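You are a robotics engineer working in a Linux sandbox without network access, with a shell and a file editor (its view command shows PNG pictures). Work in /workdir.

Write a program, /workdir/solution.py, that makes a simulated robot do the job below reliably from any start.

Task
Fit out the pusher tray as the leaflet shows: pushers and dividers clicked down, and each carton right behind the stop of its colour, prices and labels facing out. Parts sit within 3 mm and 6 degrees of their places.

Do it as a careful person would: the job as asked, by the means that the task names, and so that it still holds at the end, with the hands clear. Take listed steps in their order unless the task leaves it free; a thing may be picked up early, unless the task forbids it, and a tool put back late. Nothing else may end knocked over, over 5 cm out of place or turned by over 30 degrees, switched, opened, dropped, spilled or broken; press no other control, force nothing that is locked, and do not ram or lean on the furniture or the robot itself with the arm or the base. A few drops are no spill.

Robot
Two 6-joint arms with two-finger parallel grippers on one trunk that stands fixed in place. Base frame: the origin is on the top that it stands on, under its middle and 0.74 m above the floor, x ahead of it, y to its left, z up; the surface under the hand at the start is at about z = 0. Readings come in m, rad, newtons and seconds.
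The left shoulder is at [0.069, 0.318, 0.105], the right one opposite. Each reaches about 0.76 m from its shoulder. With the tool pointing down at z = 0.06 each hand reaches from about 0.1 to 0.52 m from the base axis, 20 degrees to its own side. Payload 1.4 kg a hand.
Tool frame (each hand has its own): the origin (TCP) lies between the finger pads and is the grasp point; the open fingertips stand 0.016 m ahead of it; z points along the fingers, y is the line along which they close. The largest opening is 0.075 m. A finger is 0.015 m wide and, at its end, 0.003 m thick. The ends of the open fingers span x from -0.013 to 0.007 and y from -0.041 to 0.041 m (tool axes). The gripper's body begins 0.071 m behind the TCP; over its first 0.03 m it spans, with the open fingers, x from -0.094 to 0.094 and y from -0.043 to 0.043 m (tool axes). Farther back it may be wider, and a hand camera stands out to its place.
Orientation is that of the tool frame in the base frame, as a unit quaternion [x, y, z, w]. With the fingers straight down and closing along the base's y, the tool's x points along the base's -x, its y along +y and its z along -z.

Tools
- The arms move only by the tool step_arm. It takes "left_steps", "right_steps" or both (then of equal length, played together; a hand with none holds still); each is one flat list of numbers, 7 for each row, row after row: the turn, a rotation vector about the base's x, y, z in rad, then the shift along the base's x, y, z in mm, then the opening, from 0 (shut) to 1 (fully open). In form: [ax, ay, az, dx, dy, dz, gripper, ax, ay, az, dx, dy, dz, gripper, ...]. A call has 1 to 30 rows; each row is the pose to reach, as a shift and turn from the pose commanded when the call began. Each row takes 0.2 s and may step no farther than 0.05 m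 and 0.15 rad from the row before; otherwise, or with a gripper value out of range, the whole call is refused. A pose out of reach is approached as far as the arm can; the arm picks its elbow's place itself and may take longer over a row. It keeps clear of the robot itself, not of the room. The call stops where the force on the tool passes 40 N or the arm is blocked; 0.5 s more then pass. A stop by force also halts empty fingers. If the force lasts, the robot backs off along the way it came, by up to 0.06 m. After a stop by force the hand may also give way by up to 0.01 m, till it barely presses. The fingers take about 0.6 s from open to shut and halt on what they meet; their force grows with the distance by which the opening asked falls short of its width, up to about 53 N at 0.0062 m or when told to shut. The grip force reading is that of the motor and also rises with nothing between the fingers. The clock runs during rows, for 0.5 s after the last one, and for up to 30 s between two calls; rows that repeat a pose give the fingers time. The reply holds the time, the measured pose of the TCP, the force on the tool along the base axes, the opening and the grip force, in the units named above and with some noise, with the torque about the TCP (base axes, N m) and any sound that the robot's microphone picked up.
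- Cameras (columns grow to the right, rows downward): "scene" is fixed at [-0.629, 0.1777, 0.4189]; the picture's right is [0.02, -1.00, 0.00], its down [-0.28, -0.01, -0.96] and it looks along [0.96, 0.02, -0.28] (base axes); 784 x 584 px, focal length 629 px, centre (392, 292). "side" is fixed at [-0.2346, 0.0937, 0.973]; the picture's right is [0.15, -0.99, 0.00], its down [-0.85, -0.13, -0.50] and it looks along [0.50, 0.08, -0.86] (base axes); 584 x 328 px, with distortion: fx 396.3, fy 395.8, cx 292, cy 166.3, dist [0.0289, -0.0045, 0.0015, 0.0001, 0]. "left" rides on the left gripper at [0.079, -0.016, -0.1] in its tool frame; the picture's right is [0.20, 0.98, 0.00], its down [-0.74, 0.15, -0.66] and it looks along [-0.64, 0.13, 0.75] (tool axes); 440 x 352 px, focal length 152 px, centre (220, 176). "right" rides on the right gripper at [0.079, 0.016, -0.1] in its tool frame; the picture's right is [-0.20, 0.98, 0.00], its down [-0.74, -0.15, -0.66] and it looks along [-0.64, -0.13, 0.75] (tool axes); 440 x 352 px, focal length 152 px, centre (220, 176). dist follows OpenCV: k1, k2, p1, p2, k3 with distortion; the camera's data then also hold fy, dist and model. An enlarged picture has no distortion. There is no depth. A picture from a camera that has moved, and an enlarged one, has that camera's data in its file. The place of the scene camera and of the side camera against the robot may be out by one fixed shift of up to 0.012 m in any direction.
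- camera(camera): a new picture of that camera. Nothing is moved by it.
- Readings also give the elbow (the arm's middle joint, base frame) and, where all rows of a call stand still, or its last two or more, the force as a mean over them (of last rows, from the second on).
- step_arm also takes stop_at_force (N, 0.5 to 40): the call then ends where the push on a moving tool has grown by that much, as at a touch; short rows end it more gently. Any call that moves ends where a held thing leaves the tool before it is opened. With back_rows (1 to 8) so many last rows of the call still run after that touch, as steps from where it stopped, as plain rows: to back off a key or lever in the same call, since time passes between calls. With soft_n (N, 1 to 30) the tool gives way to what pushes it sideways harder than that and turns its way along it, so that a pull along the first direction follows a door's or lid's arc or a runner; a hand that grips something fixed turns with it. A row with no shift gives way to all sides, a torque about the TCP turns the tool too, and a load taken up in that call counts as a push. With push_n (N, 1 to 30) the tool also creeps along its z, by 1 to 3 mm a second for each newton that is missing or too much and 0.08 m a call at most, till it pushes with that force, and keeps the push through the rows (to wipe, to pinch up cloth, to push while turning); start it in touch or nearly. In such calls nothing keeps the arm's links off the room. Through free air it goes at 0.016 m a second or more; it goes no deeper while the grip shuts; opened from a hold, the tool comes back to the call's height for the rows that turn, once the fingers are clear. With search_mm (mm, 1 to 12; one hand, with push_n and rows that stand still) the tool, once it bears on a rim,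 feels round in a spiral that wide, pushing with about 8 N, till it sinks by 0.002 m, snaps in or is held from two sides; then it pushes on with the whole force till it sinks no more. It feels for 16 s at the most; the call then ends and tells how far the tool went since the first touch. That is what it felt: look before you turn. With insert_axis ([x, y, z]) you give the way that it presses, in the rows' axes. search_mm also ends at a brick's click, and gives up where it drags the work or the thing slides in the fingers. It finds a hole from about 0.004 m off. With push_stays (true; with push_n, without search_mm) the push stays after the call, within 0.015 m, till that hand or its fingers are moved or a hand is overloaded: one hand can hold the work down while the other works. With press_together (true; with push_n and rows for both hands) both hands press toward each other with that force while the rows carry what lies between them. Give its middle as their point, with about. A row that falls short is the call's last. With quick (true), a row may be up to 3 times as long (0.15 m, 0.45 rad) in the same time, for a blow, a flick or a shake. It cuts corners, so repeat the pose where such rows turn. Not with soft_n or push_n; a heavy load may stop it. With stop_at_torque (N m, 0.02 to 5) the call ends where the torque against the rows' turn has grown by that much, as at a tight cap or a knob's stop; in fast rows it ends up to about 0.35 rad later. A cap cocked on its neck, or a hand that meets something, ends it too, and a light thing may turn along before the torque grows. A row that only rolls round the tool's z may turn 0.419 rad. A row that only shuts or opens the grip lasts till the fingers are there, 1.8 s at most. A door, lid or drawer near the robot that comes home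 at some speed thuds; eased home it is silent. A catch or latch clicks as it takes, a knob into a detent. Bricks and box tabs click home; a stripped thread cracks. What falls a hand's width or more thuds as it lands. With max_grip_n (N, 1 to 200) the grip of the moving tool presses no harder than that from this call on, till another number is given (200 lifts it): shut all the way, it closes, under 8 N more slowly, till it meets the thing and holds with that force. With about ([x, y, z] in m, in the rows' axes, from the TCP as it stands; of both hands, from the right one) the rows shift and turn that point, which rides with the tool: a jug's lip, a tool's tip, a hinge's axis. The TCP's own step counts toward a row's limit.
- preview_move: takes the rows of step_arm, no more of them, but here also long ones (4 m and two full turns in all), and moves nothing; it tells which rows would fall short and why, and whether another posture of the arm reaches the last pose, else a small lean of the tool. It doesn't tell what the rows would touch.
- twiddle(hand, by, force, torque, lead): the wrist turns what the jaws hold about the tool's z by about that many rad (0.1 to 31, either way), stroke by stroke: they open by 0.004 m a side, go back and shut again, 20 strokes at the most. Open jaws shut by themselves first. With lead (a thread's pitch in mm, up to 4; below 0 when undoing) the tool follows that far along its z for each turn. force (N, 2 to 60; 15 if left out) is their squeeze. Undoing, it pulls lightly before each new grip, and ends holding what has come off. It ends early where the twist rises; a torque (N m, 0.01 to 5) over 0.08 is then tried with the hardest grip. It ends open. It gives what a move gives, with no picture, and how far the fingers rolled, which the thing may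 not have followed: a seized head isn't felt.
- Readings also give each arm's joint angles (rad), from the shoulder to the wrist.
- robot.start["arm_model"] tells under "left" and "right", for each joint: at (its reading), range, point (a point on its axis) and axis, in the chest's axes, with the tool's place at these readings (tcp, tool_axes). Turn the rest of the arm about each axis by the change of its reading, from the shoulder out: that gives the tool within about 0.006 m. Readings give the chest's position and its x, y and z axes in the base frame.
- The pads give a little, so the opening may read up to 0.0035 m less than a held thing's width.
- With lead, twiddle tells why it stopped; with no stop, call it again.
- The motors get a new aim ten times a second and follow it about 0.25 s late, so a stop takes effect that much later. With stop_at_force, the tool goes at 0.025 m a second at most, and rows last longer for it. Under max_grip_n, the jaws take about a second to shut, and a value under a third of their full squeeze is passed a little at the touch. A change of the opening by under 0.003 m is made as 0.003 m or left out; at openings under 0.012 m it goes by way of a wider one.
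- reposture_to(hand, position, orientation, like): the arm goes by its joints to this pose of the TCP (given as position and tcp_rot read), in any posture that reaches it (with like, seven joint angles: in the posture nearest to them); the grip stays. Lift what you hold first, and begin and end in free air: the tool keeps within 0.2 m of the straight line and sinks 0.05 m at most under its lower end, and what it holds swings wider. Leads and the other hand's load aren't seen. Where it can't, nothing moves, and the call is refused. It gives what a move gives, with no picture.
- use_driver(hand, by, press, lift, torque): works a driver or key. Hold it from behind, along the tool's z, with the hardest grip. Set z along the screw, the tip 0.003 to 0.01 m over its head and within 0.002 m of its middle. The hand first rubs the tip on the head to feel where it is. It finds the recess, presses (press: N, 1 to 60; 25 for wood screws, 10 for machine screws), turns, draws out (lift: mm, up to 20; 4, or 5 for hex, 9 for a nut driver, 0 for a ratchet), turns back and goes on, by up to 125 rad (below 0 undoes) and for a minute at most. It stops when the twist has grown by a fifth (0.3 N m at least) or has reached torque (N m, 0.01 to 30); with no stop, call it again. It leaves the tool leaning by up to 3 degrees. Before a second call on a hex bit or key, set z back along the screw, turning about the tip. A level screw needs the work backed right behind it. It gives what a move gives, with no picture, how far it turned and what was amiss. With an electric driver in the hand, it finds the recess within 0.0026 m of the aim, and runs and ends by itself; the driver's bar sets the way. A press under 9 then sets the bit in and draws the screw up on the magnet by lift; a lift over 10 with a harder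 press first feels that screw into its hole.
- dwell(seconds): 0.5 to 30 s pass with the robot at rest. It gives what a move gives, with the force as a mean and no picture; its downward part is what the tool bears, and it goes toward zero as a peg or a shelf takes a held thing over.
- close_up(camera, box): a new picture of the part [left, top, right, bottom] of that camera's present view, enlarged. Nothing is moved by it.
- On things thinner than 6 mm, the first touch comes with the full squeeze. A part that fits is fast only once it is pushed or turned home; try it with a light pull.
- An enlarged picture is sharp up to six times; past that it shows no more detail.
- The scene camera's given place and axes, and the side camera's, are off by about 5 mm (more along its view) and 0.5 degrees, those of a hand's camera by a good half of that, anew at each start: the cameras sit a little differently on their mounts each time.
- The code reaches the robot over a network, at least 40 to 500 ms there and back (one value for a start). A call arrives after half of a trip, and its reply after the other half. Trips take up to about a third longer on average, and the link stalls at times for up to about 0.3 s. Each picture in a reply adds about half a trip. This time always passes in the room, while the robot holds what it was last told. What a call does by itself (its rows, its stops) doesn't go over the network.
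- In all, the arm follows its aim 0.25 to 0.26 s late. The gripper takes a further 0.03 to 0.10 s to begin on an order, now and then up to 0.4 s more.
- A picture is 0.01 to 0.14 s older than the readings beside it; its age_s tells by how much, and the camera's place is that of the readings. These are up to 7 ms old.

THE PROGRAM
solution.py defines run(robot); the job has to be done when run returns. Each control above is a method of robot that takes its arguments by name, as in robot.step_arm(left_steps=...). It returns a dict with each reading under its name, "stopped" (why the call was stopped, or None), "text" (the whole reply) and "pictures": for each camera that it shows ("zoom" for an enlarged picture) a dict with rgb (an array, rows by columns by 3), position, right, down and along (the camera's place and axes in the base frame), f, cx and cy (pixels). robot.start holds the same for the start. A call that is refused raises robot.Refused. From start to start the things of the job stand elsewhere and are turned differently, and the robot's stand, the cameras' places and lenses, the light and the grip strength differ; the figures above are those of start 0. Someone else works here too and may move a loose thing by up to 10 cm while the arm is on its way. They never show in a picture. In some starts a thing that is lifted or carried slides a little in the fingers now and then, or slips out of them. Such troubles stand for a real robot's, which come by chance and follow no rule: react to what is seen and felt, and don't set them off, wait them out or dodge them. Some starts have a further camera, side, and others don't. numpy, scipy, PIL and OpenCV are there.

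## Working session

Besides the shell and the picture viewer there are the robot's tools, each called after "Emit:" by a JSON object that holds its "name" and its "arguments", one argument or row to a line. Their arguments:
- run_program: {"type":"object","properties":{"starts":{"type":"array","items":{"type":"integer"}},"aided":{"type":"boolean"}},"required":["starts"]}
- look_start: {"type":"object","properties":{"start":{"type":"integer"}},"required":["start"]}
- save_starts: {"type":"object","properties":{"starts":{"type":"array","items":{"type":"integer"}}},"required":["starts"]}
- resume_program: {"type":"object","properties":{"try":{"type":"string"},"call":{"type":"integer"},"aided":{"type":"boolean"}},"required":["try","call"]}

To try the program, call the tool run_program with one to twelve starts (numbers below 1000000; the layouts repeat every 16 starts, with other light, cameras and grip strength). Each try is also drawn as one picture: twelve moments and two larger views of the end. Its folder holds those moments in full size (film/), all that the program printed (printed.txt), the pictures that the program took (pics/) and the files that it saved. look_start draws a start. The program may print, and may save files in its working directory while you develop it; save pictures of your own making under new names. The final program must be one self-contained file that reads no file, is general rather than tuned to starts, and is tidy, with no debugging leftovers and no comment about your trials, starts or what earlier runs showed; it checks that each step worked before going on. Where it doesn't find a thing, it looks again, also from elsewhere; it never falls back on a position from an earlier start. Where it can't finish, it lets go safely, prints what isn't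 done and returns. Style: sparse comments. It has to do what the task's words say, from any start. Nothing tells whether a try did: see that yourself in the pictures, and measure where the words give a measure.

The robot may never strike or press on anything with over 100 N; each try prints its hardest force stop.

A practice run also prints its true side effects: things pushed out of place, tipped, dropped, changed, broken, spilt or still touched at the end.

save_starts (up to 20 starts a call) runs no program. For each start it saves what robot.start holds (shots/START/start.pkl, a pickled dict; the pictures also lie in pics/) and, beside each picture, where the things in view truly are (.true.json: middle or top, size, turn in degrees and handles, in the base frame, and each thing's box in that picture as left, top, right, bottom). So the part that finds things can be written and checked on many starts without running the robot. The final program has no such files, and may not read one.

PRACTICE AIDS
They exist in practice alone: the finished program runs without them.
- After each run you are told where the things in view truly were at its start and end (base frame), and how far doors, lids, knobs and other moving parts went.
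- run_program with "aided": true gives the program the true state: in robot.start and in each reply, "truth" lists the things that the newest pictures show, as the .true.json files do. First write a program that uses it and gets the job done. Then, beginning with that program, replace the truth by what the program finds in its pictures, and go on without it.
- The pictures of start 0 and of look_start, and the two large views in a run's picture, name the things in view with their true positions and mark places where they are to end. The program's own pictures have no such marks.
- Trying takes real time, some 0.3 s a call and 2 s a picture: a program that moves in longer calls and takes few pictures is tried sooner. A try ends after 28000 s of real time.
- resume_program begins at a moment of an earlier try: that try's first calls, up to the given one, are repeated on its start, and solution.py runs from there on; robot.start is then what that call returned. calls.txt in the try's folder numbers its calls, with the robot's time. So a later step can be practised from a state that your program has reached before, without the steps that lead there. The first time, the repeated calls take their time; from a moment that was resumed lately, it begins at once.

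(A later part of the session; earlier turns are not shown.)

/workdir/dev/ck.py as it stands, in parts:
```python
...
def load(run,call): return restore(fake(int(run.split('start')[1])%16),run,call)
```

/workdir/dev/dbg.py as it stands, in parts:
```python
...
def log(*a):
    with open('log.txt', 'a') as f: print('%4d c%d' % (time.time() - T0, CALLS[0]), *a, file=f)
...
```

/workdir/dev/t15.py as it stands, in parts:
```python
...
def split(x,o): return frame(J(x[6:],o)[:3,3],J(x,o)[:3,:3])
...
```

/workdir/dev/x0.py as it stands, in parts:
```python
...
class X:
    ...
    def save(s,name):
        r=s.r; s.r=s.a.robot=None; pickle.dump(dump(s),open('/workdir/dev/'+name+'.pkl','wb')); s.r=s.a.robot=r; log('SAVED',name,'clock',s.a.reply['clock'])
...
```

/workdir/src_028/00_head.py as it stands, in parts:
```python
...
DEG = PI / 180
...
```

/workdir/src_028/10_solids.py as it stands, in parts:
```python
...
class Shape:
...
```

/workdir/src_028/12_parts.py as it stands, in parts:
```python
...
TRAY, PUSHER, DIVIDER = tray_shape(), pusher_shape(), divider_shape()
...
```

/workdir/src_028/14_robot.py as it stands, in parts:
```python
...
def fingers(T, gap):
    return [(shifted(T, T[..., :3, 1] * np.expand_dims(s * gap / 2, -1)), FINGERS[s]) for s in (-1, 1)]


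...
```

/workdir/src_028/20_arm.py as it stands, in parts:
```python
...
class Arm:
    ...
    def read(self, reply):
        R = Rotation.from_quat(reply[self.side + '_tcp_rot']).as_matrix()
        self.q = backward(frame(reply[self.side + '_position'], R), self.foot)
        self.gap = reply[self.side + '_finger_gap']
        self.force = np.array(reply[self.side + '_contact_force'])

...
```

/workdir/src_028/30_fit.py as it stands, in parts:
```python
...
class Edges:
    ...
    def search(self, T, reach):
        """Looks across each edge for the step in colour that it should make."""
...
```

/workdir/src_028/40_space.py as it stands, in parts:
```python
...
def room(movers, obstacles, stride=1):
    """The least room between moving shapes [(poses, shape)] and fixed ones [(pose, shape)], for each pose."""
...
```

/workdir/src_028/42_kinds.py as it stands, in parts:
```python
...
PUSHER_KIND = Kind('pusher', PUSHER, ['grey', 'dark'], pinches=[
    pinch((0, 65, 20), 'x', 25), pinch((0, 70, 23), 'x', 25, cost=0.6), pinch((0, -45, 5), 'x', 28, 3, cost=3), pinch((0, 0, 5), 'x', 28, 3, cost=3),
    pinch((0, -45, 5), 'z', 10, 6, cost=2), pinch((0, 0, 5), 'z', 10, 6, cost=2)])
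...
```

```bash
cd /workdir; cat > dev/t82.py <<'EOF'
import pickle,numpy as np
np.set_printoptions(linewidth=220,suppress=True,precision=2)
D=np.pi/180
for s in (0,1):
    rec=pickle.load(open(f'runs/030_start{s}/d.pkl','rb'))
    for a in (0,1):
        print('start',s,'arm',a)
        for j in range(6):
            q0=[q for t,A,q in rec if t and t[:2]==('settle',j)][0][a]
            R=[(A[a],q[a]) for t,A,q in rec if t and t[:2]==('step',j)]
            lag=np.array([(A-q)[j] for A,q in R])/D; mv=np.array([(q-q0)[j] for A,q in R])/D
            oth=np.abs(np.delete(np.array([q-q0 for A,q in R]),j,1)).max(0)/D
            print(j,'mv',mv[:11],mv[-6:],'lag',lag[8:11],lag[-3:],'oth %.2f'%oth.max())
        E=np.array([[(q[a]-t[4][a])*np.sign(t[3])/D for t,A,q in rec if t and t[0]=='app' and t[2]==k] for k in range(4)])
        for k in range(4): print(' app',k,E[k].mean(0),E[k].std(0))
EOF
python3 dev/t82.py
```

```text
start 0 arm 0
0 mv [0.09 0.09 0.11 0.11 0.14 0.18 0.21 0.45 0.49 0.51 0.71] [ 0.14 -0.03 -0.17 -0.24 -0.61 -0.61] lag [0.51 0.59 0.49] [-0.59 -0.36 -0.5 ] oth 0.25
1 mv [ 0.01 -0.    0.    0.02  0.45  0.46  0.46  0.47  1.07  0.96  0.96] [ 0.54  0.55 -0.08 -0.09 -0.19 -0.77] lag [0.43 0.7  0.87] [-1.27 -1.4  -1.03] oth 0.23
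2 mv [0.03 0.04 0.07 0.   0.04 0.19 0.55 0.61 0.62 1.15 1.17] [ 0.13  0.07 -0.29 -0.47 -0.63 -1.11] lag [1.22 0.89 1.06] [-1.07 -1.17 -0.94] oth 0.18
3 mv [0.02 0.02 0.02 0.12 0.12 0.24 0.5  0.87 0.97 1.23 1.42] [ 0.43 -0.05 -0.04 -0.57 -0.57 -1.08] lag [1.22 1.19 1.22] [-1.14 -1.44 -1.23] oth 0.20
4 mv [-0.03  0.13  0.1   0.08  0.08  0.32  0.42  0.83  0.8   1.29  1.26] [ 0.34  0.11 -0.01 -0.39 -0.48 -0.6 ] lag [0.96 0.65 0.86] [-0.97 -1.12 -1.23] oth 0.23
5 mv [0.14 0.15 0.15 0.15 0.17 0.27 0.62 0.66 0.66 0.8  1.08] [ 0.23  0.24  0.06  0.06 -0.66 -0.64] lag [1.01 1.04 0.93] [-1.24 -0.74 -0.98] oth 0.23
 app 0 [-0.05 -0.23 -0.44 -0.38 -0.23 -0.29] [0.2  0.18 0.27 0.13 0.13 0.19]
 app 1 [ 0.13 -0.06  0.08 -0.02  0.03  0.04] [0.12 0.19 0.18 0.17 0.18 0.15]
 app 2 [0.13 0.09 0.1  0.07 0.1  0.11] [0.1  0.14 0.17 0.11 0.12 0.12]
 app 3 [0.13 0.09 0.2  0.12 0.17 0.15] [0.12 0.14 0.11 0.1  0.14 0.08]
start 0 arm 1
0 mv [0.1  0.15 0.26 0.33 0.33 0.36 0.36 0.45 0.49 0.49 0.64] [-0.02  0.    0.   -0.39 -0.52 -0.56] lag [0.65 0.75 0.71] [-0.29 -0.31 -0.4 ] oth 0.24
1 mv [0.11 0.11 0.11 0.1  0.19 0.19 0.2  0.93 0.93 0.95 1.48] [ 0.61  0.26  0.28 -0.05 -0.45 -0.55] lag [0.93 1.07 0.71] [-0.95 -0.77 -0.89] oth 0.19
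2 mv [0.05 0.05 0.08 0.12 0.23 0.55 0.5  0.77 0.93 1.2  1.38] [ 0.04 -0.25 -0.23 -0.49 -1.02 -1.4 ] lag [0.55 0.47 0.49] [-1.41 -1.14 -1.02] oth 0.18
3 mv [0.01 0.   0.01 0.02 0.14 0.14 0.28 0.5  1.07 1.07 1.09] [ 0.59  0.28 -0.06 -0.4  -0.68 -0.8 ] lag [1.22 1.44 1.65] [-1.21 -1.23 -1.41] oth 0.18
4 mv [ 0.01  0.01 -0.01  0.26  0.26  0.22  0.23  0.24  0.6   0.57  0.72] [ 0.38  0.21 -0.15 -0.12 -0.35 -0.32] lag [1.31 1.52 1.55] [-1.09 -1.1  -1.37] oth 0.21
5 mv [0.13 0.13 0.13 0.3  0.3  0.3  0.46 0.57 0.74 0.74 1.19] [ 0.71  0.54  0.31  0.15 -0.14 -0.14] lag [1.43 1.59 1.3 ] [-0.84 -0.77 -0.99] oth 0.31
 app 0 [-0.01 -0.4  -0.33 -0.62 -0.72 -0.47] [0.21 0.11 0.33 0.18 0.29 0.31]
 app 1 [ 0.08  0.04 -0.03 -0.04 -0.07  0.01] [0.15 0.19 0.16 0.18 0.15 0.19]
 app 2 [0.14 0.1  0.04 0.04 0.06 0.03] [0.13 0.18 0.14 0.13 0.16 0.15]
 app 3 [0.15 0.14 0.12 0.09 0.11 0.14] [0.14 0.13 0.1  0.12 0.19 0.18]
start 1 arm 0
0 mv [0.17 0.21 0.2  0.2  0.27 0.3  0.31 0.47 0.65 0.83 0.86] [ 0.13  0.06  0.07 -0.21 -0.46 -0.49] lag [0.53 0.45 0.53] [-0.44 -0.32 -0.43] oth 0.24
1 mv [0.01 0.01 0.1  0.1  0.12 0.38 0.39 0.4  0.39 0.39 0.85] [0.79 0.81 0.43 0.45 0.21 0.09] lag [1.14 1.31 1.02] [-1.77 -1.75 -1.86] oth 0.37
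2 mv [0.03 0.03 0.05 0.27 0.31 0.52 0.88 0.98 1.11 1.39 1.56] [ 0.32  0.01 -0.07 -0.59 -0.7  -1.4 ] lag [0.83 0.74 0.76] [-0.85 -1.   -0.57] oth 0.22
3 mv [0.04 0.01 0.18 0.61 0.78 1.44 1.45 1.48 2.11 2.13 2.12] [ 1.39  0.44  0.44 -0.3  -0.27 -0.27] lag [0.5  0.7  0.93] [-1.   -1.32 -1.63] oth 0.42
4 mv [-0.03  0.1   0.1   0.1   0.09  0.72  0.72  0.72  1.06  1.16  1.16] [ 0.35  0.35  0.15  0.18 -0.37 -0.34] lag [0.83 0.91 1.09] [-1.41 -1.1  -1.37] oth 0.46
5 mv [-0.03 -0.03 -0.03  0.25  0.27  0.34  0.32  0.32  0.5   0.53  1.17] [ 0.4   0.38 -0.13 -0.13 -0.13 -0.62] lag [1.29 1.42 0.95] [-0.95 -1.17 -0.89] oth 0.31
 app 0 [-0.13 -0.84 -0.3  -0.44 -0.4  -0.4 ] [0.15 0.56 0.31 0.33 0.11 0.12]
 app 1 [-0.04  0.02 -0.04  0.05 -0.13 -0.03] [0.1  0.24 0.22 0.2  0.1  0.21]
 app 2 [ 0.01  0.1   0.09  0.04 -0.1   0.06] [0.07 0.21 0.17 0.19 0.1  0.17]
 app 3 [ 0.04  0.09  0.12  0.15 -0.04  0.13] [0.08 0.21 0.19 0.16 0.1  0.16]
start 1 arm 1
0 mv [0.08 0.1  0.12 0.34 0.43 0.55 0.61 0.64 0.72 1.04 1.04] [ 0.39  0.21  0.11 -0.   -0.12 -0.23] lag [0.47 0.26 0.36] [-0.62 -0.65 -0.68] oth 0.24
1 mv [0.   0.01 0.13 0.13 0.13 0.13 0.13 0.13 0.68 0.68 0.68] [0.66 0.54 0.54 0.01 0.02 0.02] lag [0.76 0.92 1.09] [-1.43 -1.66 -1.88] oth 0.23
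2 mv [0.04 0.17 0.03 0.46 0.56 0.56 0.78 0.87 1.12 1.41 1.48] [-0.19 -0.3  -0.15 -0.71 -1.47 -1.36] lag [0.88 0.78 0.91] [-0.67 -0.17 -0.55] oth 0.22
3 mv [0.15 0.17 0.17 0.67 0.84 0.88 1.05 1.01 1.03 1.69 1.69] [ 0.89  0.48  0.05 -0.23 -1.02 -1.01] lag [1.13 0.69 0.92] [-1.51 -1.02 -1.33] oth 0.45
4 mv [-0.01 -0.01  0.13  0.01 -0.01 -0.04  0.08  0.57  0.58  0.58  1.18] [ 0.58  0.34  0.09  0.12 -0.38 -0.6 ] lag [1.55 1.73 1.3 ] [-1.12 -0.86 -0.88] oth 0.24
5 mv [0.15 0.14 0.14 0.14 0.52 0.52 0.62 1.02 1.02 1.02 1.49] [ 0.31  0.08 -0.17 -0.47 -0.57 -0.72] lag [1.09 1.25 0.94] [-0.29 -0.4  -0.47] oth 0.31
 app 0 [-0.08 -0.81 -0.3  -0.32 -0.38 -0.12] [0.26 0.42 0.2  0.23 0.39 0.24]
 app 1 [ 0.06 -0.07 -0.02  0.02  0.04  0.03] [0.2  0.31 0.19 0.19 0.19 0.22]
 app 2 [0.13 0.14 0.16 0.07 0.09 0.11] [0.15 0.22 0.2  0.19 0.11 0.16]
 app 3 [0.17 0.2  0.27 0.18 0.11 0.15] [0.11 0.2  0.15 0.13 0.11 0.18]
```

```bash
cd /workdir; python3 - <<'EOF'
import re,numpy as np
for s,u in ((99,350),(102,339),(108,262),(87,465)):
    tot=np.zeros(6); out=[]
    for l in open(f'runs/029_start{s}/log.txt'):
        c=int(l[4:].split()[0][1:])
        if c>u: break
        if 'STEP' in l: print(l[:110].strip())
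        m=re.search(r' grip (\S+) \d+ \[([^\]]*)\]',l)
        if m: tot+=np.array([float(x) for x in m[2].split()]); out.append('%.1f'%tot[4])
    print(s,tot.round(1),' '.join(out[-12:]))
EOF
python3 - <<'EOF'
from PIL import Image
a=[Image.open('/workdir/runs/029_start108/fits/'+f) for f in ('0254_grip33.jpg','0262_grip35.jpg')]
w=max(i.width for i in a); im=Image.new('RGB',(w,880))
for k,i in enumerate(a): im.paste(i,(0,440*k))
im.save('/tmp/v.png')
EOF
```

```text
369 c151 STEP pusher [143.2 -73.    0. ] 0.8 l[0,63,28 w25 t15] 0
418 c163 STEP pusher held 0.2 l[-0,65,30 w25 t15] 0
99 [ -7.5  -0.2 -11.9   0.5 -11.2  -0.6] -7.9 -7.4 -7.3 -9.6 -8.9 -9.2 -8.5 -9.3 -9.2 -10.8 -10.9 -11.2
431 c157 STEP pusher [182.8 -57.9   0. ] 0.8 l[0,63,28 w25 t15] 0
472 c168 STEP pusher held 0.2 l[0,65,30 w25 t15] 0
102 [ -4.6   0.6   3.8   0.6 -11.1  -0.3] -9.2 -9.1 -9.1 -8.9 -9.0 -9.8 -9.8 -9.9 -10.1 -10.4 -10.6 -11.1
393 c157 STEP pusher [237.2 210.3   0. ] 0.9 l[0,63,28 w25 t15] 0
435 c169 STEP pusher held 0.3 l[-1,63,28 w25 t14] 0
108 [ 0.1  1.   0.   0.6 -8.3 -0.7] -1.5 -1.2 -1.6 -2.6 -4.3 -4.7 -4.7 -4.7 -4.8 -5.4 -5.8 -8.3
372 c155 STEP pusher [ 427.6 -143.9    0. ] 1.1 r[0,63,28 w25 t15] 0
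422 c168 STEP pusher held 0.4 r[1,63,31 w25 t15] 0
87 [-3.9  0.1  6.8 -0.4 -8.6  0.5] -6.3 -5.9 -6.4 -6.1 -6.2 -5.7 -5.2 -5.0 -5.0 -7.3 -8.0 -8.6
```

```bash
cd /workdir; python3 - <<'EOF'
import re,glob
for d in sorted(glob.glob('runs/028_*')):
    out=[];cur=None
    for l in open(d+'/log.txt'):
        if 'STEP' in l:
            cur=None
            if ' held ' in l and not re.search(r'\](table|air)',l):
                cur=re.search(r'STEP (\w+ )?(\w+) held',l)[2]; out.append('\n   '+cur[:3]+':' if cur=='stop' else ' '+cur[:3]+':')
        m=re.search(r'lower (\S+) \[([^\]]*)\]',l)
        if cur=='stop' and m and m[1]!='0.006': out.append('%.0f'%float(m[2].split()[2]))
        if cur=='stop' and m and m[1]=='0.006': out.append('(%.0f)'%float(m[2].split()[2]))
        m=re.search(r'bear (\S+) .*(\{.*\}|set\(\))',l)
        if m and 'set' not in m[2]: out.append('S'+m[1][:2] if cur else '')
    print(d[-2:],' '.join(out))
EOF
```

```text
67  pus: S40  pus: S27  pus: S22  div: S36  div: S18  div:  div:  div:  div:  div: S36
70  pus: S27  pus: S40  pus: S22  div: S36  div: S36  div: S18  div: 
   sto: (6) 0 
   sto: (6) -0 
   sto: (6) -0  car:  car:  car:
71  pus: S31  pus: S31  pus: S27  div: S18  div: S22  div: S22  div: S22 
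   sto: (4) -0 
   sto: (7) 0 
   sto: (4)  car:  car:  car:
72  pus: S27  pus: S27  pus: S31  div: S31  div: S22  div: S27  div: S22 
   sto: (6) 0 
   sto: (5) 0 
   sto: (5) -0  car:  car:  car:
73  pus: S31  pus: S27  pus: S27  div: S22  div: S27  div: S18  div: S22 
   sto: (4) 
   sto: (5) -0 
   sto: (7) 0  car:  car:  car:
74  pus: S31  pus:  pus:  pus:  pus:  pus: S31  pus:  div: S36  div: S27  div: S27  div:  div:
76  pus: S31  pus: S31  pus: S27  div:  div: S22  div: S22  div: S27
78  pus: S27  pus: S27  pus: S27  div: S27  div: S27  div: S22  div:  div:  div: S27 
   sto: (5) -0 
   sto: (9) 8 -1 
   sto: (7) 1  car:  car:  car:  car:  car:
79  pus: S27  pus: S27  pus: S22  div:  div: S22  div: S27  div: S22 
   sto: (5) -0 
   sto: (9) -0 
   sto: (5) -0  car:  car:  car:  car:
```

```bash
cd /workdir; cat src/10_solids.py src/40_space.py; cat dev/ck.py; cat > /tmp/a.py <<'EOF'
exec(open('/workdir/dev/rep.py').read())
PADDLE=Shape([PUSHER.solids[4]])
for g in PUSHER_KIND.grasps:
    if g.width>.02 and g.G[1,3]>0.04: print(g.G[:3,3]*1e3, 'tilt %.0f'%(np.arctan2(g.G[1,2],-g.G[2,2])/DEG), 'x',g.G[1,0].round(1), 'cost',g.cost,'room %.1f'%(1e3*room(fingers(g.G[None],g.width),[(np.eye(4),PADDLE)])[0]))
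EOF
python3 /tmp/a.py
```

```text
# ---------------------------------------------------------------- shapes

TABLE = (205, 185, 135)
RAIL, BLACK, GREY, DARK, PALE = (175, 175, 168), (50, 48, 45), (140, 142, 137), (95, 96, 92), (215, 208, 185)
WOOD, PAPER = (175, 115, 55), (245, 232, 205)
PAINT = {'red': (205, 45, 30), 'green': (35, 135, 50), 'blue': (40, 90, 165)}


class Solid:
    """A convex piece (corners in mm) with rounded edges and a colour."""

    def __init__(self, corners, bevel=0.0, rgb=BLACK):
        self.corners = np.array(corners, float) * MM
        self.bevel, self.rgb = bevel * MM, rgb
        planes = ConvexHull(self.corners).equations
        self.planes = planes[np.unique(np.round(planes * (1, 1, 1, 100), 3) + 0.0, axis=0, return_index=True)[1]]

    def edges(self):
        """Rows of: both ends (on the rounding's axis), both faces' normals, radius."""
        on = np.abs(self.corners @ self.planes[:, :3].T + self.planes[:, 3]) < 1e-6
        for i, j in itertools.combinations(range(len(self.planes)), 2):
            ends = self.corners[on[:, i] & on[:, j]]
            if len(ends) < 2 or np.linalg.norm(ends[0] - ends[-1]) < 1.5 * MM:
                continue
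            m, n = self.planes[i, :3], self.planes[j, :3]
            sink = self.bevel * (m + n) / (1 + m @ n)
            trim = self.bevel * unit(ends[-1] - ends[0])
            if m @ n < 0.7:
                yield np.r_[ends[0] - sink + trim, ends[-1] - sink - trim, m, n, self.bevel]


def box(x0, x1, y0, y1, z0, z1, bevel=0.0, rgb=BLACK):
    return Solid(list(itertools.product((x0, x1), (y0, y1), (z0, z1))), bevel, rgb)


def prism(radius, z0, z1):
    return Solid([(radius * np.cos(a), radius * np.sin(a), z) for a in np.arange(8) * PI / 4 for z in (z0, z1)])


class Shape:
    def __init__(self, solids, grain=0.01):
        self.solids, self.grain = solids, grain
        most = max(len(s.planes) for s in solids)
        self.planes = np.array([np.resize(s.planes, (most, 4)) for s in solids], np.float32)
        self.rgb = np.array([s.rgb for s in solids], float)
        self.edges = np.array([e for s in solids for e in s.edges()])
        self.corners = np.vstack([s.corners for s in solids])
        self.half = np.ptp(self.corners, axis=0).astype(np.float32) / 2
        self.middle = self.corners.min(0).astype(np.float32) + self.half
        self.radius = np.linalg.norm(self.corners - self.middle, axis=1).max()

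    def distance(self, P):
        """How far points are from the shape (a lower bound outside, negative inside)."""
        d = np.asarray(P, np.float32) @ self.planes[..., :3].transpose(1, 2, 0) + self.planes[..., 3].T[:, None]
        return d.max(0).min(1)

    def skin(self, step):
        """Points all over the surface."""
        points = []
        for s in self.solids:
            for tri in s.corners[ConvexHull(s.corners).simplices]:
                n = int(np.ceil(np.linalg.norm(tri - tri[[1, 2, 0]], axis=1).max() / step * 1.5))
                w = np.array([(i, j, n - i - j) for i in range(n + 1) for j in range(n + 1 - i)]) / n
                points.append(w @ tri)
        P = np.vstack([self.corners] + points)
        P = P[self.distance(P) > -0.3 * MM]
        return P[np.unique(np.round(P / step), axis=0, return_index=True)[1]]

    @cached_property
    def points(self):
        return self.skin(self.grain).astype(np.float32)


# ---------------------------------------------------------------- keeping clear

AMPLE = 0.03


def room(movers, obstacles, stride=1):
    """The least room between moving shapes [(poses, shape)] and fixed ones [(pose, shape)], for each pose."""
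    least = np.full(len(movers[0][0]), AMPLE)
    if not obstacles:
        return least
    if len(least) > 400:
        return np.concatenate([room([(poses[k:k + 400], shape) for poses, shape in movers], obstacles, stride)
                               for k in range(0, len(least), 400)])
    middles = np.array([place(T, shape.middle) for T, shape in obstacles])
    radii = np.array([shape.radius for _, shape in obstacles])
    for poses, shape in movers:
        P = carried(poses, shape.middle[None])[:, 0]
        near = cdist(middles, P) < radii[:, None] + shape.radius + AMPLE
        for k in np.flatnonzero(near.any(1)):
            back, other = inv(obstacles[k][0]), obstacles[k][1]
            i = np.flatnonzero(near[k])
            i = i[other.distance(place(back, P[i])) < shape.radius + least[i]]
            if len(i):
                M = (back @ poses[i])[:, :3].swapaxes(0, 1).astype(np.float32)
                X = M[..., :3] @ shape.points[::stride].T + M[..., 3:]
                d = (np.abs(X - other.middle[:, None, None]) - other.half[:, None, None]).max(0)
                close = d < least[i, None]
                d[close] = other.distance(X[:, close].T)
                least[i] = np.minimum(least[i], d.min(1))
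    return least


def lowest(movers):
    return np.min([carried(poses, shape.corners)[..., 2].min(-1) for poses, shape in movers], axis=0)


class Space:
    """What one arm has to keep clear of; its load is (pose in the tool's frame, shape)."""

    def __init__(self, arm, obstacles, load=None, floor=0.0):
        self.arm, self.obstacles, self.load, self.floor = arm, obstacles, load, floor

    def hand(self, body):
        return body[:4] + ([(body[2][0] @ self.load[0], self.load[1])] if self.load else [])

    def height(self, Q):
        return lowest(self.hand(self.arm.body(Q, self.arm.gap)))

    def clearance(self, Q, gap, grazing=False):
        """The room in each posture; grazing lets the fingers and the load touch the table."""
        body = self.arm.body(Q, gap)
        hand, links = self.hand(body), body[4:]
        back = inv(links[0][0])
        own = np.minimum(room(hand, [(frame(self.arm.foot), ARM_FOOT)]),
                         room([(back @ T, shape) for T, shape in hand], [(np.eye(4), LINKS[0])]))
        return np.min([room(hand, self.obstacles), room(links, self.obstacles) - 5 * MM, own - 7 * MM,
                       lowest(hand[2:4] if grazing else hand) - self.floor], axis=0)


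class Route:
    """A search for a free way between two postures. Near them it may be as tight as they are themselves."""

    WEIGHTS = np.array([1.5, 1, 1, 0.8, 0.7, 0.4])

    def __init__(self, space, start, goal, gap):
        self.space, self.gap, self.ends = space, gap, np.array([start, goal])
        self.least = space.clearance(self.ends, gap)
        self.rng = np.random.default_rng(1)

    def line(self, a, b):
        return np.linspace(a, b, int(np.abs(a - b) @ self.WEIGHTS / 0.06) + 4)

    def clear(self, Q, margin):
        ease = self.least[:, None] - 2 * MM + 0.03 * np.abs(Q - self.ends[:, None]).sum(2)
        return self.space.clearance(Q, self.gap) >= np.minimum(margin, ease.min(0))

    def passable(self, a, b, margin):
        Q = self.line(a, b)
        return all(self.clear(Q[k::4], margin).all() for k in (2, 0, 1, 3))

    def direct(self):
        """Waypoints that stay near the straight way, or None."""
        nodes, passes = self.ends, {}
        for margin, count in ((0.022, 0), (0.022, 40), (0.018, 80), (0.012, 120), (np.clip(self.least.min() - MM, 0.004, 0.008), 0)):
            t = self.rng.uniform(-0.4, 1.4, (4 * count, 1)).clip(0, 1)
            Q = nodes[0] + t * (nodes[1] - nodes[0]) + self.rng.normal(size=(len(t), 6)) * self.rng.uniform(0.03, 0.5, t.shape)
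            Q[:, 1] -= self.rng.uniform(0, 0.6, len(Q))
            Q = Q[slack(Q) > 0.05][:count]
            if len(Q):
                nodes = np.vstack([nodes, Q[self.space.clearance(Q, self.gap) > margin]])
            cost = cdist(nodes * self.WEIGHTS, nodes * self.WEIGHTS) + 0.2
            for _ in range(60):
                path = shortest(cost, 0, 1)
                if not path:
                    break
                for i, j in zip(path, path[1:]):
                    if (i, j, margin) not in passes:
                        passes[i, j, margin] = passes[j, i, margin] = self.passable(nodes[i], nodes[j], margin)
                    if not passes[i, j, margin]:
                        cost[i, j] = cost[j, i] = 0
                        break
                else:
                    return list(nodes[path[1:]])
        return None

    def grow(self, tree, target, margin):
        """Extends the nearest of a tree's paths toward a posture, as far as the way is free."""
        path = min(tree, key=lambda path: np.abs(path[-1] - target) @ self.WEIGHTS)
        Q = self.line(path[-1], target)
        n = next((k for k in range(1, len(Q), 6) if not self.clear(Q[k:k + 6], margin).all()), len(Q))
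        if n > 1:
            tree.append(path + [Q[n - 1]])
        return tree[-1] if n > 1 else path

    def roundabout(self, margin=0.014):
        """Waypoints found by growing a tree from each end until they meet, or None."""
        trees, targets = [[[q]] for q in self.ends], self.rng.uniform(LOW, HIGH, (4000, 6))
        for k, target in enumerate(targets[(slack(targets) > 0.05) & (forward(targets)[3][:, 2, 3] < 0.4)]):
            one = self.grow(trees[k % 2], target, margin)
            two = self.grow(trees[1 - k % 2], one[-1], margin)
            if np.allclose(one[-1], two[-1]):
                path = (one + two[-2::-1])[::-1 if k % 2 else 1]
                for i in range(len(path)):
                    ahead = [j for j in range(i + 2, len(path)) if self.passable(path[i], path[j], margin)]
                    del path[i + 1:max(ahead, default=0)]
                return path[1:]
        return None


def shortest(cost, start, goal):
    before = dijkstra(cost, indices=start, return_predecessors=True)[1]
    path = [goal]
    while before[path[0]] >= 0:
        path.insert(0, before[path[0]])
    return path if path[0] == start else None


exec(open('/workdir/dev/env.py').read())
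_l=log; exec(open('/workdir/dev/dbg.py').read()); log=_l; log_reply=lambda *a:None
def load(run,call): return restore(fake(int(run.split('start')[1])%16),run,call)
[ 0. 65. 12.] tilt 180 x -1.0 cost 0.0 room 18.5
[ 0. 65. 12.] tilt 180 x 1.0 cost 0.0 room 1.6
[ 0.  67.1 12.3] tilt -165 x -1.0 cost 0.0 room 16.7
[ 0.  67.1 12.3] tilt -165 x 1.0 cost 0.0 room 5.5
[ 0.  69.  13.1] tilt -150 x -0.9 cost 0.0 room 15.4
[ 0.  69.  13.1] tilt -150 x 0.9 cost 0.0 room 9.8
[ 0.  70.7 14.3] tilt -135 x -0.7 cost 0.0 room 14.9
[ 0.  70.7 14.3] tilt -135 x 0.7 cost 0.0 room 12.1
[ 0.  71.9 16. ] tilt -120 x -0.5 cost 0.0 room 15.1
[ 0.  71.9 16. ] tilt -120 x 0.5 cost 0.0 room 13.1
[ 0.  72.7 17.9] tilt -105 x -0.3 cost 0.0 room 16.0
[ 0.  72.7 17.9] tilt -105 x 0.3 cost 0.0 room 14.9
[ 0. 73. 20.] tilt -90 x -0.0 cost 0.0 room 17.5
[ 0. 73. 20.] tilt -90 x 0.0 cost 0.0 room 17.5
[ 0.  72.7 22.1] tilt -75 x 0.3 cost 0.0 room 14.9
[ 0.  72.7 22.1] tilt -75 x -0.3 cost 0.0 room 16.0
[ 0.  71.9 24. ] tilt -60 x 0.5 cost 0.0 room 13.1
[ 0.  71.9 24. ] tilt -60 x -0.5 cost 0.0 room 15.1
[ 0.  70.7 25.7] tilt -45 x 0.7 cost 0.0 room 12.1
[ 0.  70.7 25.7] tilt -45 x -0.7 cost 0.0 room 14.9
[ 0.  69.  26.9] tilt -30 x 0.9 cost 0.0 room 1.1
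[ 0.  69.  26.9] tilt -30 x -0.9 cost 0.0 room 15.4
[ 0.  67.1 27.7] tilt -15 x -1.0 cost 0.0 room 16.7
[ 0. 65. 28.] tilt -0 x -1.0 cost 0.0 room 18.5
[ 0.  62.9 27.7] tilt 15 x -1.0 cost 0.0 room 5.4
[ 0.  61.  13.1] tilt 150 x -0.9 cost 0.0 room 8.3
[ 0.  62.9 12.3] tilt 165 x -1.0 cost 0.0 room 13.0
[ 0. 70. 15.] tilt 180 x -1.0 cost 0.6 room 23.5
[ 0. 70. 15.] tilt 180 x 1.0 cost 0.6 room 5.2
[ 0.  72.1 15.3] tilt -165 x -1.0 cost 0.6 room 21.7
[ 0.  72.1 15.3] tilt -165 x 1.0 cost 0.6 room 9.1
[ 0.  74.  16.1] tilt -150 x -0.9 cost 0.6 room 20.4
[ 0.  74.  16.1] tilt -150 x 0.9 cost 0.6 room 14.4
[ 0.  75.7 17.3] tilt -135 x -0.7 cost 0.6 room 19.9
[ 0.  75.7 17.3] tilt -135 x 0.7 cost 0.6 room 17.1
[ 0.  76.9 19. ] tilt -120 x -0.5 cost 0.6 room 20.1
[ 0.  76.9 19. ] tilt -120 x 0.5 cost 0.6 room 18.1
[ 0.  77.7 20.9] tilt -105 x -0.3 cost 0.6 room 21.0
[ 0.  77.7 20.9] tilt -105 x 0.3 cost 0.6 room 19.9
[ 0. 78. 23.] tilt -90 x -0.0 cost 0.6 room 22.5
[ 0. 78. 23.] tilt -90 x 0.0 cost 0.6 room 22.5
[ 0.  77.7 25.1] tilt -75 x 0.3 cost 0.6 room 19.9
[ 0.  77.7 25.1] tilt -75 x -0.3 cost 0.6 room 21.0
[ 0.  76.9 27. ] tilt -60 x 0.5 cost 0.6 room 18.1
[ 0.  76.9 27. ] tilt -60 x -0.5 cost 0.6 room 20.1
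[ 0.  75.7 28.7] tilt -45 x 0.7 cost 0.6 room 17.1
[ 0.  75.7 28.7] tilt -45 x -0.7 cost 0.6 room 19.9
[ 0.  74.  29.9] tilt -30 x 0.9 cost 0.6 room 6.1
[ 0.  74.  29.9] tilt -30 x -0.9 cost 0.6 room 20.4
[ 0.  72.1 30.7] tilt -15 x -1.0 cost 0.6 room 21.7
[ 0. 70. 31.] tilt -0 x -1.0 cost 0.6 room 23.5
[ 0.  67.9 30.7] tilt 15 x -1.0 cost 0.6 room 9.1
[ 0.  66.  16.1] tilt 150 x -0.9 cost 0.6 room 10.2
[ 0.  67.9 15.3] tilt 165 x -1.0 cost 0.6 room 15.8
```

```bash
cd /workdir; grep -h 'reply' runs/028_*/log.txt | grep -i 'reach\|stopped' | cut -c1-330; grep -h TROUBLE runs/028_*/log.txt | cut -c11- | sed 's/^ *//' | sort | uniq -c | sort -rn; cat src/52_survey.py
```

```text
1171 c302    reply left [ 1.4 -0.6  4.2] stopped in row 4 (left hand): the arm was blocked (hand on something outside); the commanded pose is now the measured one  
1415 c339    reply left [0.4 0.2 1.1] None  left hand out of reach, approached as far as the arm can: row 7 (row 7: joint 4 at its end (1 is at the shoulder); short by 0.013 m and 0.122 rad)
3366 c665    reply left [0.5 0.6 1. ] stopped in row 4 (left hand): the arm was blocked; the commanded pose is now the measured one  
4355 c932    reply left [ 1.  -0.3 -1.3] stopped in row 11 (left hand): the held thing left the tool; the commanded pose is now the measured one  
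4371 c939    reply right [ 0.7  0.3 -1.7] None  right hand out of reach, approached as far as the arm can: row 18 (row 18: joint 4 at its end (1 is at the shoulder); short by 0.004 m and 0.052 rad)
4385 c944    reply right [ 0.8  1.1 -2.4] None  right hand out of reach, approached as far as the arm can: row 20 (row 20: the arm can't take that pose from this posture; short by 0.005 m and 0.087 rad)
1550 c454    reply left [ 0.1 -0.7 16.8] None  left hand out of reach, approached as far as the arm can: row 2 (row 2: the arm would meet the robot's body; short by 0.006 m and 0.017 rad)
1808 c505    reply left [ 0.3 -0.6  9.4] None  left hand out of reach, approached as far as the arm can: row 1 (row 1: the arm would meet the robot's body; short by 0.003 m and 0.017 rad)
2080 c563    reply left [ 1.8  1.  29.2] None  left hand out of reach, approached as far as the arm can: row 1 (row 1: the arm would meet the robot's body; short by 0.003 m and 0.017 rad)
1199 c314    reply right [ 0.8  0.5 -1.3] stopped in row 14 (right hand): the held thing left the tool; the commanded pose is now the measured one  
3108 c754    reply left [-2.8  0.6 -3.6] None  left hand out of reach, approached as far as the arm can: row 5 (row 5: the arm would meet the other arm; short by 0.004 m and 0.035 rad)
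3112 c756    reply left [-0.7 -0.6 -3.5] None  left hand out of reach, approached as far as the arm can: row 1 (row 1: joint 4 at its end (1 is at the shoulder); short by 0.009 m and 0.017 rad)
3155 c769    reply left [-2.4 -0.1 -3.2] None  left hand out of reach, approached as far as the arm can: row 5 (row 5: the arm would meet the other arm; short by 0.004 m and 0.052 rad)
3160 c771    reply left [ 0.6 -0.5 -3. ] None  left hand out of reach, approached as far as the arm can: row 7 (row 7: joint 4 at its end (1 is at the shoulder); short by 0.018 m and 0.07 rad)
3195 c777    reply left [-0.9  0.4 -0.4] stopped in row 13 (left hand): the held thing left the tool; the commanded pose is now the measured one  
3508 c885    reply left [ 0.4  0.  -1.6] stopped in row 8 (left hand): the held thing left the tool; the commanded pose is now the measured one  
      8 TROUBLE the left arm did not get to the end of its move
      8 TROUBLE the divider does not go in
      8 TROUBLE no way was found to fit the next part
      4 TROUBLE the left hand did not get hold of the divider
      4 TROUBLE no free way for the right arm
      3 TROUBLE the right arm did not get to the end of its move
      2 TROUBLE the green stop does not sit right
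      2 TROUBLE the green carton does not sit right
      2 TROUBLE the divider is not where it was
      1 TROUBLE the pusher is not where it was
      1 TROUBLE the divider does not sit right
      1 TROUBLE the blue carton is not where it was
# ---------------------------------------------------------------- finding the things

def nearby(T, step, heights=(0,)):
    return [shift(x, y, z) @ T for x, y in itertools.product((0, -step, step), repeat=2) for z in heights]


@lru_cache
def assembly(seats):
    """The tray as one shape with the parts of these seats."""
    return Shape(TRAY.solids + [Solid(place(seat.at, s.corners) / MM, s.bevel / MM, s.rgb)
                                for seat in seats for s in seat.kind.shape.solids])


def best_fit(views, shape, starts, prior, reach):
    """The best of several fits in the first view, refined in all; prior gives the belief for each start."""
    T = max((Fit(views[:1], shape, S, prior(S), np.geomspace(reach, 1, 5), 9) for S in starts), key=lambda fit: fit.score).T
    return Fit(views, shape, T, prior(T), (2.5, 2, 1.5, 1, 0.7))


class Survey(World):
    """Finds the things and keeps track of them with the hand cameras."""

    def __init__(self, robot):
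        super().__init__(robot)
        self.lookouts = {arm: lookouts(arm) for arm in self.arms}
        self.sightings = []

    def shoot(self, arm):
        return Shot(arm, self.other(arm), self.robot.camera(camera=arm.side)['pictures'][arm.side])

    def outlook(self, space, P, need, earlier=(), normal=None):
        """The free posture, unlike the earlier ones, that best shows the points; and how well it shows each.

        With a normal, the points are on a face that is to be seen squarely."""
        arm, Q = space.arm, self.lookouts[space.arm]
        C = arm.camera(Q)
        worth = sharpness(C, P) * (1 if normal is None else (unit(C[:, None, :3, 3] - P) @ normal) ** 2)
        bias = np.exp(-0.06 * np.abs(Q - arm.q) @ (2, 1, 1, 1, 1, 0.5))
        for q in earlier:
            bias *= 1 - np.exp(-np.sum((C - arm.camera(q))[:, :3, 3] ** 2, 1) / 0.16 ** 2 - np.sum((Q - q) ** 2, 1) / 1.6 ** 2)
        gain, best = bias * (worth @ need), (0, None, None)
        for i in np.argsort(-gain)[:200]:
            if gain[i] > 1.1 * best[0] and space.clearance(Q[i, None], arm.gap)[0] > 0.022:
                to = P - C[i, :3, 3]
                depth = cast(space.obstacles + arm.body(Q[i], arm.gap), C[i, :3, 3], unit(to))[0]
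                shown = worth[i] * (depth > np.linalg.norm(to, axis=1) - 0.025)
                if bias[i] * (shown @ need) > best[0]:
                    best = bias[i] * (shown @ need), Q[i], shown
        return best[1:]

    def tour(self, arm, P, most, enough=0.0, earlier=()):
        """Yields shots of the points from several sides, until they have been seen well enough."""
        self.park(self.other(arm))
        self.ascend(arm)
        need, earlier = np.ones(len(P)), list(earlier)
        for _ in range(most):
            q, shown = self.outlook(self.space(arm), P, need / need.mean(), earlier)
            if q is None or need.mean() < enough:
                return
            earlier.append(q)
            try:
                self.travel(arm, q, None if arm.load else OPEN)
            except NoWay:
                continue
            need *= 1 - 0.6 * shown
            yield self.shoot(arm)

    def scan(self, P, most):
        """Shots of a part of the table, each arm taking the points nearer to it."""
        far, shots = cdist(P, [arm.foot for arm in self.arms]), []
        for k in (1, 0):
            mine = (far.argmin(1) == k) & (far.min(1) > 0.1)
            for shot in self.tour(self.arms[k], P[mine], most, 0.1) if mine.sum() > 2 else ():
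                for u in (0.25, 0.75):
                    shot.enlarge(shot.wide.size * (u, 0.25), shot.wide.size / 2)
                shots.append(shot)
        return shots

    def inspect(self, P, count, earlier=()):
        """Close shots of one thing."""
        shots = []
        for arm in sorted(self.arms, key=lambda arm: np.linalg.norm(arm.foot - P.mean(0)) + bool(arm.load)):
            for shot in self.tour(arm, P, count - len(shots), earlier=[s.q for s in earlier if s.arm is arm]):
                shot.enlarge_on(P)
                shots.append(shot)
            if len(shots) == count:
                break
        return shots

    def rise(self):
        for arm in self.arms:
            T = arm.tool()
            lifted = arm.joints(frame((*T[:2, 3], max(T[2, 3], 0.165)), T[:3, :3]))
            lifted[3] = min(lifted[3], 1.5)
            arm.move([lifted, np.array([arm.q[0], -0.62, 1.95, 1.42, PI / 2, 0])])

    def lock_on(self, shot, T, spread):
        """Fits the tray in a shot whose camera may be turned by that much."""
        C, grid = shot.C, np.arange(-3, 4) * 2 * DEG
        starts = [C @ turn(a, b) @ inv(C) @ T for a in grid for b in grid if np.hypot(a, b) < spread + DEG]
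        return best_fit(shot.views([]), TRAY, starts, lambda S: belief(S, 0.02, 0.01, 0.05, 0.05), 7)

    def tray_in(self, shot):
        area = np.mgrid[-0.1:0.7:0.05, -0.5:0.7:0.05].reshape(2, -1).T
        guesses = Evidence([shot], [], area).guesses(TRAY_KIND, 6)
        fits = [Fit(shot.views([])[:1], TRAY, S, belief(S, 0.03, 0.02, 0.08, 0.1), (16, 11, 8, 5, 3, 2, 1), 10)
                for T in guesses for S in (T @ turn(z=k * PI / 2) for k in range(4))]
        fits = [self.lock_on(shot, fit.T, 2 * DEG) for fit in sorted(fits, key=lambda fit: -fit.score)[:4]]
        return [fit for fit in fits if fit.seen > 70]

    def find_tray(self):
        fits = []
        for arm, heading in itertools.product(self.arms, (0, -0.8, -0.4, 0.6, -1.3)):
            self.travel(arm, np.array([heading * np.sign(arm.foot[1]), -0.3, 1.75, 1.43, PI / 2, 0]))
            fits += self.tray_in(self.shoot(arm))
            best = max(fits, key=lambda fit: fit.score, default=None)
            log('tray?', arm.side, heading, best and (round(best.score, 2), round(best.seen), best.T[:3, 3] * 1e3))  #D
            if best and best.score > (0.6 if heading == 0 else 0.5):
                self.tray.spot = Spot(TRAY_KIND.settled(best.T))
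                return arm
        raise Trouble('the tray was not found')

    def calibrate(self, arm):
        good, P = 0, place(self.tray.T, [(x, y, 0.022) for x in (-0.1, 0, 0.1) for y in (-0.09, 0.085)])
        for shot in self.tour(arm, P, 14):
            shot.enlarge_on(place(self.tray.T, TRAY.corners * 1.1))
            fit = self.lock_on(shot, self.tray.T, (6, 6, 4, 2, 2, 2)[good] * DEG)
            log('tray', arm.side, round(fit.score, 2), round(fit.seen), offset(self.tray.T, fit.T) * U)  #D
            if fit.score > 0.4 and fit.seen > 100:
                good += 1
                self.sightings.append(Sighting(shot, self.tray.spot, fit))
                adjust(self.arms, self.sightings)
                self.bounds = [(self.tray.T, WALL), (self.tray.T, LEAFLET_ZONE)]
            if good == 6:
                return
        if good < 3:
            raise Trouble(f'the {arm.side} camera does not make out the tray')

    def fixed(self):
        return [t for t in self.things if t.clicked]

    def tray_moved(self, T):
        spot = Spot(TRAY_KIND.settled(T))
        for thing in self.things:
            if thing.seat or thing is self.tray:
                thing.spot = spot

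    def tray_seen(self, shot, order=1):
        """The tray as fitted to a shot, beginning with its first or its last picture."""
        T, fixed = self.tray.T, self.fixed()
        views, shape = shot.views(self.scene(self.tray, *fixed))[::order], assembly(tuple(t.seat for t in fixed))
        fit = best_fit(views, shape, nearby(T, 3 * MM), lambda S: belief(S, 0.004, 0.003, 0.01, 0.01), 3.5)
        if fit.score < 0.5:
            starts = [S @ turn(z=a * DEG) for S in nearby(T, 8 * MM) for a in (-3, 0, 3)]
            fit = max(fit, best_fit(views, shape, starts, lambda S: belief(S, 0.008, 0.003, 0.01, 0.04), 6), key=lambda f: f.score)
        log('   tray', shot.arm.side, '%.2f' % fit.score, round(fit.seen), offset(T, fit.T) * U)  #D
        keep('tray', shot, fit)  #D
        return fit

    def tray_fit(self, shot):
        """Where the tray is for the hand that took the shot. If it isn't there, it is searched for."""
        T, fit = self.tray.T, self.tray_seen(shot)
        if fit.score < 0.36:
            self.seek_tray(Kind('tray', assembly(tuple(t.seat for t in self.fixed())), ['dark', 'grey'], rests=UPRIGHT))
            raise Trouble('the tray was not where it had been')
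        if np.linalg.norm((fit.T - T)[:2, 3]) > 4 * MM or abs(yaw_of(inv(T) @ fit.T)) > 0.9 * DEG:
            self.tray_moved(fit.T)
        self.sightings.append(Sighting(shot, self.tray.spot, fit))
        return fit.T

    def aligned(self, shots, T):
        """Those of the shots that show the tray well, with their cameras shifted so that it is at T."""
        fits = [self.tray_seen(shot, -1) for shot in shots]
        for shot, fit in zip(shots, fits):
            shot.correction = T @ inv(fit.T) @ shot.correction
        return [shot for shot, fit in zip(shots, fits) if fit.score > 0.45]

    def seek_tray(self, kind):
        P = self.area()
        P = P[np.linalg.norm(P - self.tray.T[:3, 3], axis=1) < 0.2]
        shots, others = self.scan(self.unhidden(P), 3), self.scene(self.tray, *(t for t in self.things if t.seat))
        guesses = Evidence(shots, others + self.bounds[:1], P).guesses(kind, 8, yaw_of(self.tray.T) + np.arange(-42, 43, 3) * DEG)
        best = max((Match(kind, T, shots, others) for T in [self.tray.T] + guesses), key=lambda match: match.score)
        log('   tray again', '%.2f' % best.score, offset(self.tray.T, best.T) * U)  #D
        if best.score > 0.4:
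            self.tray_moved(best.T)

    def adopt(self, thing, match):
        self.sightings = [s for s in self.sightings if s.spot is not thing.spot]
        thing.leave(Spot(match.T))
        self.sightings += [Sighting(shot, thing.spot, fit) for shot, fit in match.fits.items()
                           if fit.score > 0.4 and thing is not self.leaflet]

    def vacant(self, kind, T):
        P = place(T, kind.shape.points)
        return all((t.shape.distance(place(inv(t.T), P)) < (3 * MM if t.kind is kind else -2 * MM)).mean() < 0.3
                   for t in self.things if t.T is not None)

    def best_match(self, kind, evidence, shots, count, fallen):
        def guesses():
            if kind in STOP_KINDS.values() and self.holder.spot:
                pockets = np.array([self.holder.T @ shift(x, 0, 0.012) for x in POCKETS])
                yield pockets[evidence.support(evidence.field(kind), kind, pockets).argmax()]
            if kind is LEAFLET_KIND:
                yield from evidence.guesses(kind, 10, yaw_of(self.tray.T) + np.arange(-14, 15, 2) * DEG)
            else:
                yield from evidence.guesses(kind, count)
            if fallen:
                yield from evidence.askew(kind, count // 2)

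        def consider(T):
            match = Match(kind, T, shots, self.scene(), 14 if kind is LEAFLET_KIND else 8)
            if self.vacant(kind, match.T):
                matches.append(match)
                matches.sort(key=lambda match: -match.score)
            return match.score > 0.64 and match in matches

        matches = []
        any(map(consider, guesses()))
        for match, F in itertools.product(matches[:4 * fallen], kind.lookalikes):
            consider(kind.settled(match.T @ F))
            if not kind.at_rest(match.T):
                consider(match.T @ F)
        best = matches and matches[0]
        rng = np.random.default_rng(count)
        for k in range(30 if best and fallen and best.score < 0.64 else 1 if best else 0):
            T = best.T @ nudge(rng.normal(size=6) * np.repeat((0.003, 0.003 / kind.shape.radius), 3) * (k > 0))
            best = max(best, Match(kind, T, shots, self.scene(), 4), key=lambda match: match.score)
        return best

    def missing(self):
        return [t for t in self.things if t.T is None]

    def lost(self):
        """The missing things that are yet to be searched for."""
        return [t for t in self.missing() if t is not self.leaflet and not t.given_up]

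    def forget(self, things):
        for thing in things:
            thing.leave(None)

    def find(self, shots, P):
        """Searches the shots for the missing things, round the points. What is doubtful gets a closer look."""
        sought = self.missing()
        for attempt in range(4):
            if not self.missing() or not shots:
                break
            evidence, failed = Evidence(shots, self.scene() + self.bounds[:1], P), set()
            for thing in self.missing():
                fallen = thing.last is not None
                match = thing.kind not in failed and self.best_match(thing.kind, evidence, shots, 12 + 10 * attempt, fallen)
                sure = 0.3 if thing is self.leaflet else 0.55
                if match and attempt and 0.2 < match.score < sure:
                    closer = self.inspect(place(match.T, thing.shape.corners), 2)
                    match = Match(thing.kind, match.T, closer or shots, self.scene())
                    shots, sure = shots + closer, min(sure, 0.45) if attempt > fallen else sure
                log('find', attempt, thing.name, match and ('%.2f' % match.score, round(match.seen), match.T[:3, 3] * 1e3, match.T[2, :3]))  #D
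                if match and match.score > sure:
                    self.adopt(thing, match)
                    evidence.explain(match.T, thing.shape)
                else:
                    failed.add(thing.kind)
        adjust(self.arms, self.sightings)
        for thing in sought:
            if thing.spot:
                self.refine(thing, shots)
        adjust(self.arms, self.sightings)
        if self.leaflet.spot:
            self.bounds[1] = self.leaflet.T, LEAFLET_BULK

    def refine(self, thing, shots):
        """Fits a found thing once more, and tells its front from its back."""
        closer, others = [], self.scene(thing)
        for _ in range(4):
            T = Match(thing.kind, thing.T, shots + closer, others, 4).T
            flip, margin = facing(thing.kind, T, shots + closer, others) if thing.kind.marks else (np.eye(4), 9)
            log('refine', thing.name, offset(thing.T, T) * U, round(margin, 1))  #D
            if margin > 3.5:
                break
            closer += self.inspect(place(T, thing.shape.corners), 2, closer)
        self.adopt(thing, Match(thing.kind, T @ flip, shots + closer, others, 3))

    def area(self):
        """Points over the part of the table that the things may stand on."""
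        grid = np.mgrid[-0.46:0.55:0.05, -0.27:0.36:0.05, 0.03:0.04].reshape(3, -1).T
        return place(self.bounds[0][0], grid)

    def unhidden(self, P):
        T, shape = self.bounds[1]
        return P[shape.distance(place(inv(T), P)) > -0.03]

    def survey(self):
        self.rise()
        first = self.find_tray()
        self.bounds = [(self.tray.T, WALL), (self.tray.T, LEAFLET_ZONE)]
        for arm in (first, self.other(first)):
            self.calibrate(arm)
        self.find(self.scan(self.unhidden(self.area()), 12), self.area())
        known = self.scene(self.leaflet) + [(frame(arm.foot), ARM_FOOT) for arm in self.arms]
        self.table = ConvexHull(np.vstack([place(T, shape.corners)[:, :2] for T, shape in known]))
        self.floor = 0.0

    def review(self, shots, things):
        """Forgets those of the things that the shots should show and don't. Tells whether there were any."""
        gone = []
        for thing in things:
            match = Match(thing.kind, thing.T, shots, self.scene(thing), 6, 2)
            log('   review', thing.name, '%.2f' % match.score, round(match.seen), '%.1f' % (1e3 * thing.kind.distance(thing.T, match.T)))  #D
            if match.seen > 60 and (match.score < 0.25 or match.score > 0.5 and thing.kind.distance(thing.T, match.T) > 0.014):
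                gone.append(thing)
        self.forget(gone)
        return bool(gone)

    def loose(self, P=None, reach=0.0):
        """The things that rest outside the tray; all, or those near the points."""
        return [t for t in self.things[2:] if t.spot and not t.seat
                and (P is None or t.shape.distance(place(inv(t.T), P)).min() < reach)]

    def seek(self):
        """Looks for the missing things round where they last were, then farther and farther."""
        for reach in (0.13, 0.26, 2.0):
            lost = self.lost()
            if not lost:
                return
            P = self.area()
            if all(t.last is not None for t in lost):
                P = P[cdist(P[:, :2], [place(t.last, t.shape.middle)[:2] for t in lost]).min(1) < reach]
            shots = self.scan(self.unhidden(P), 3 + len(P) // 25) if len(P) else []
            if shots:
                self.review(shots, self.loose(P, 0.03))
                self.find(shots, P)
        for thing in self.missing():
            thing.given_up = True
```

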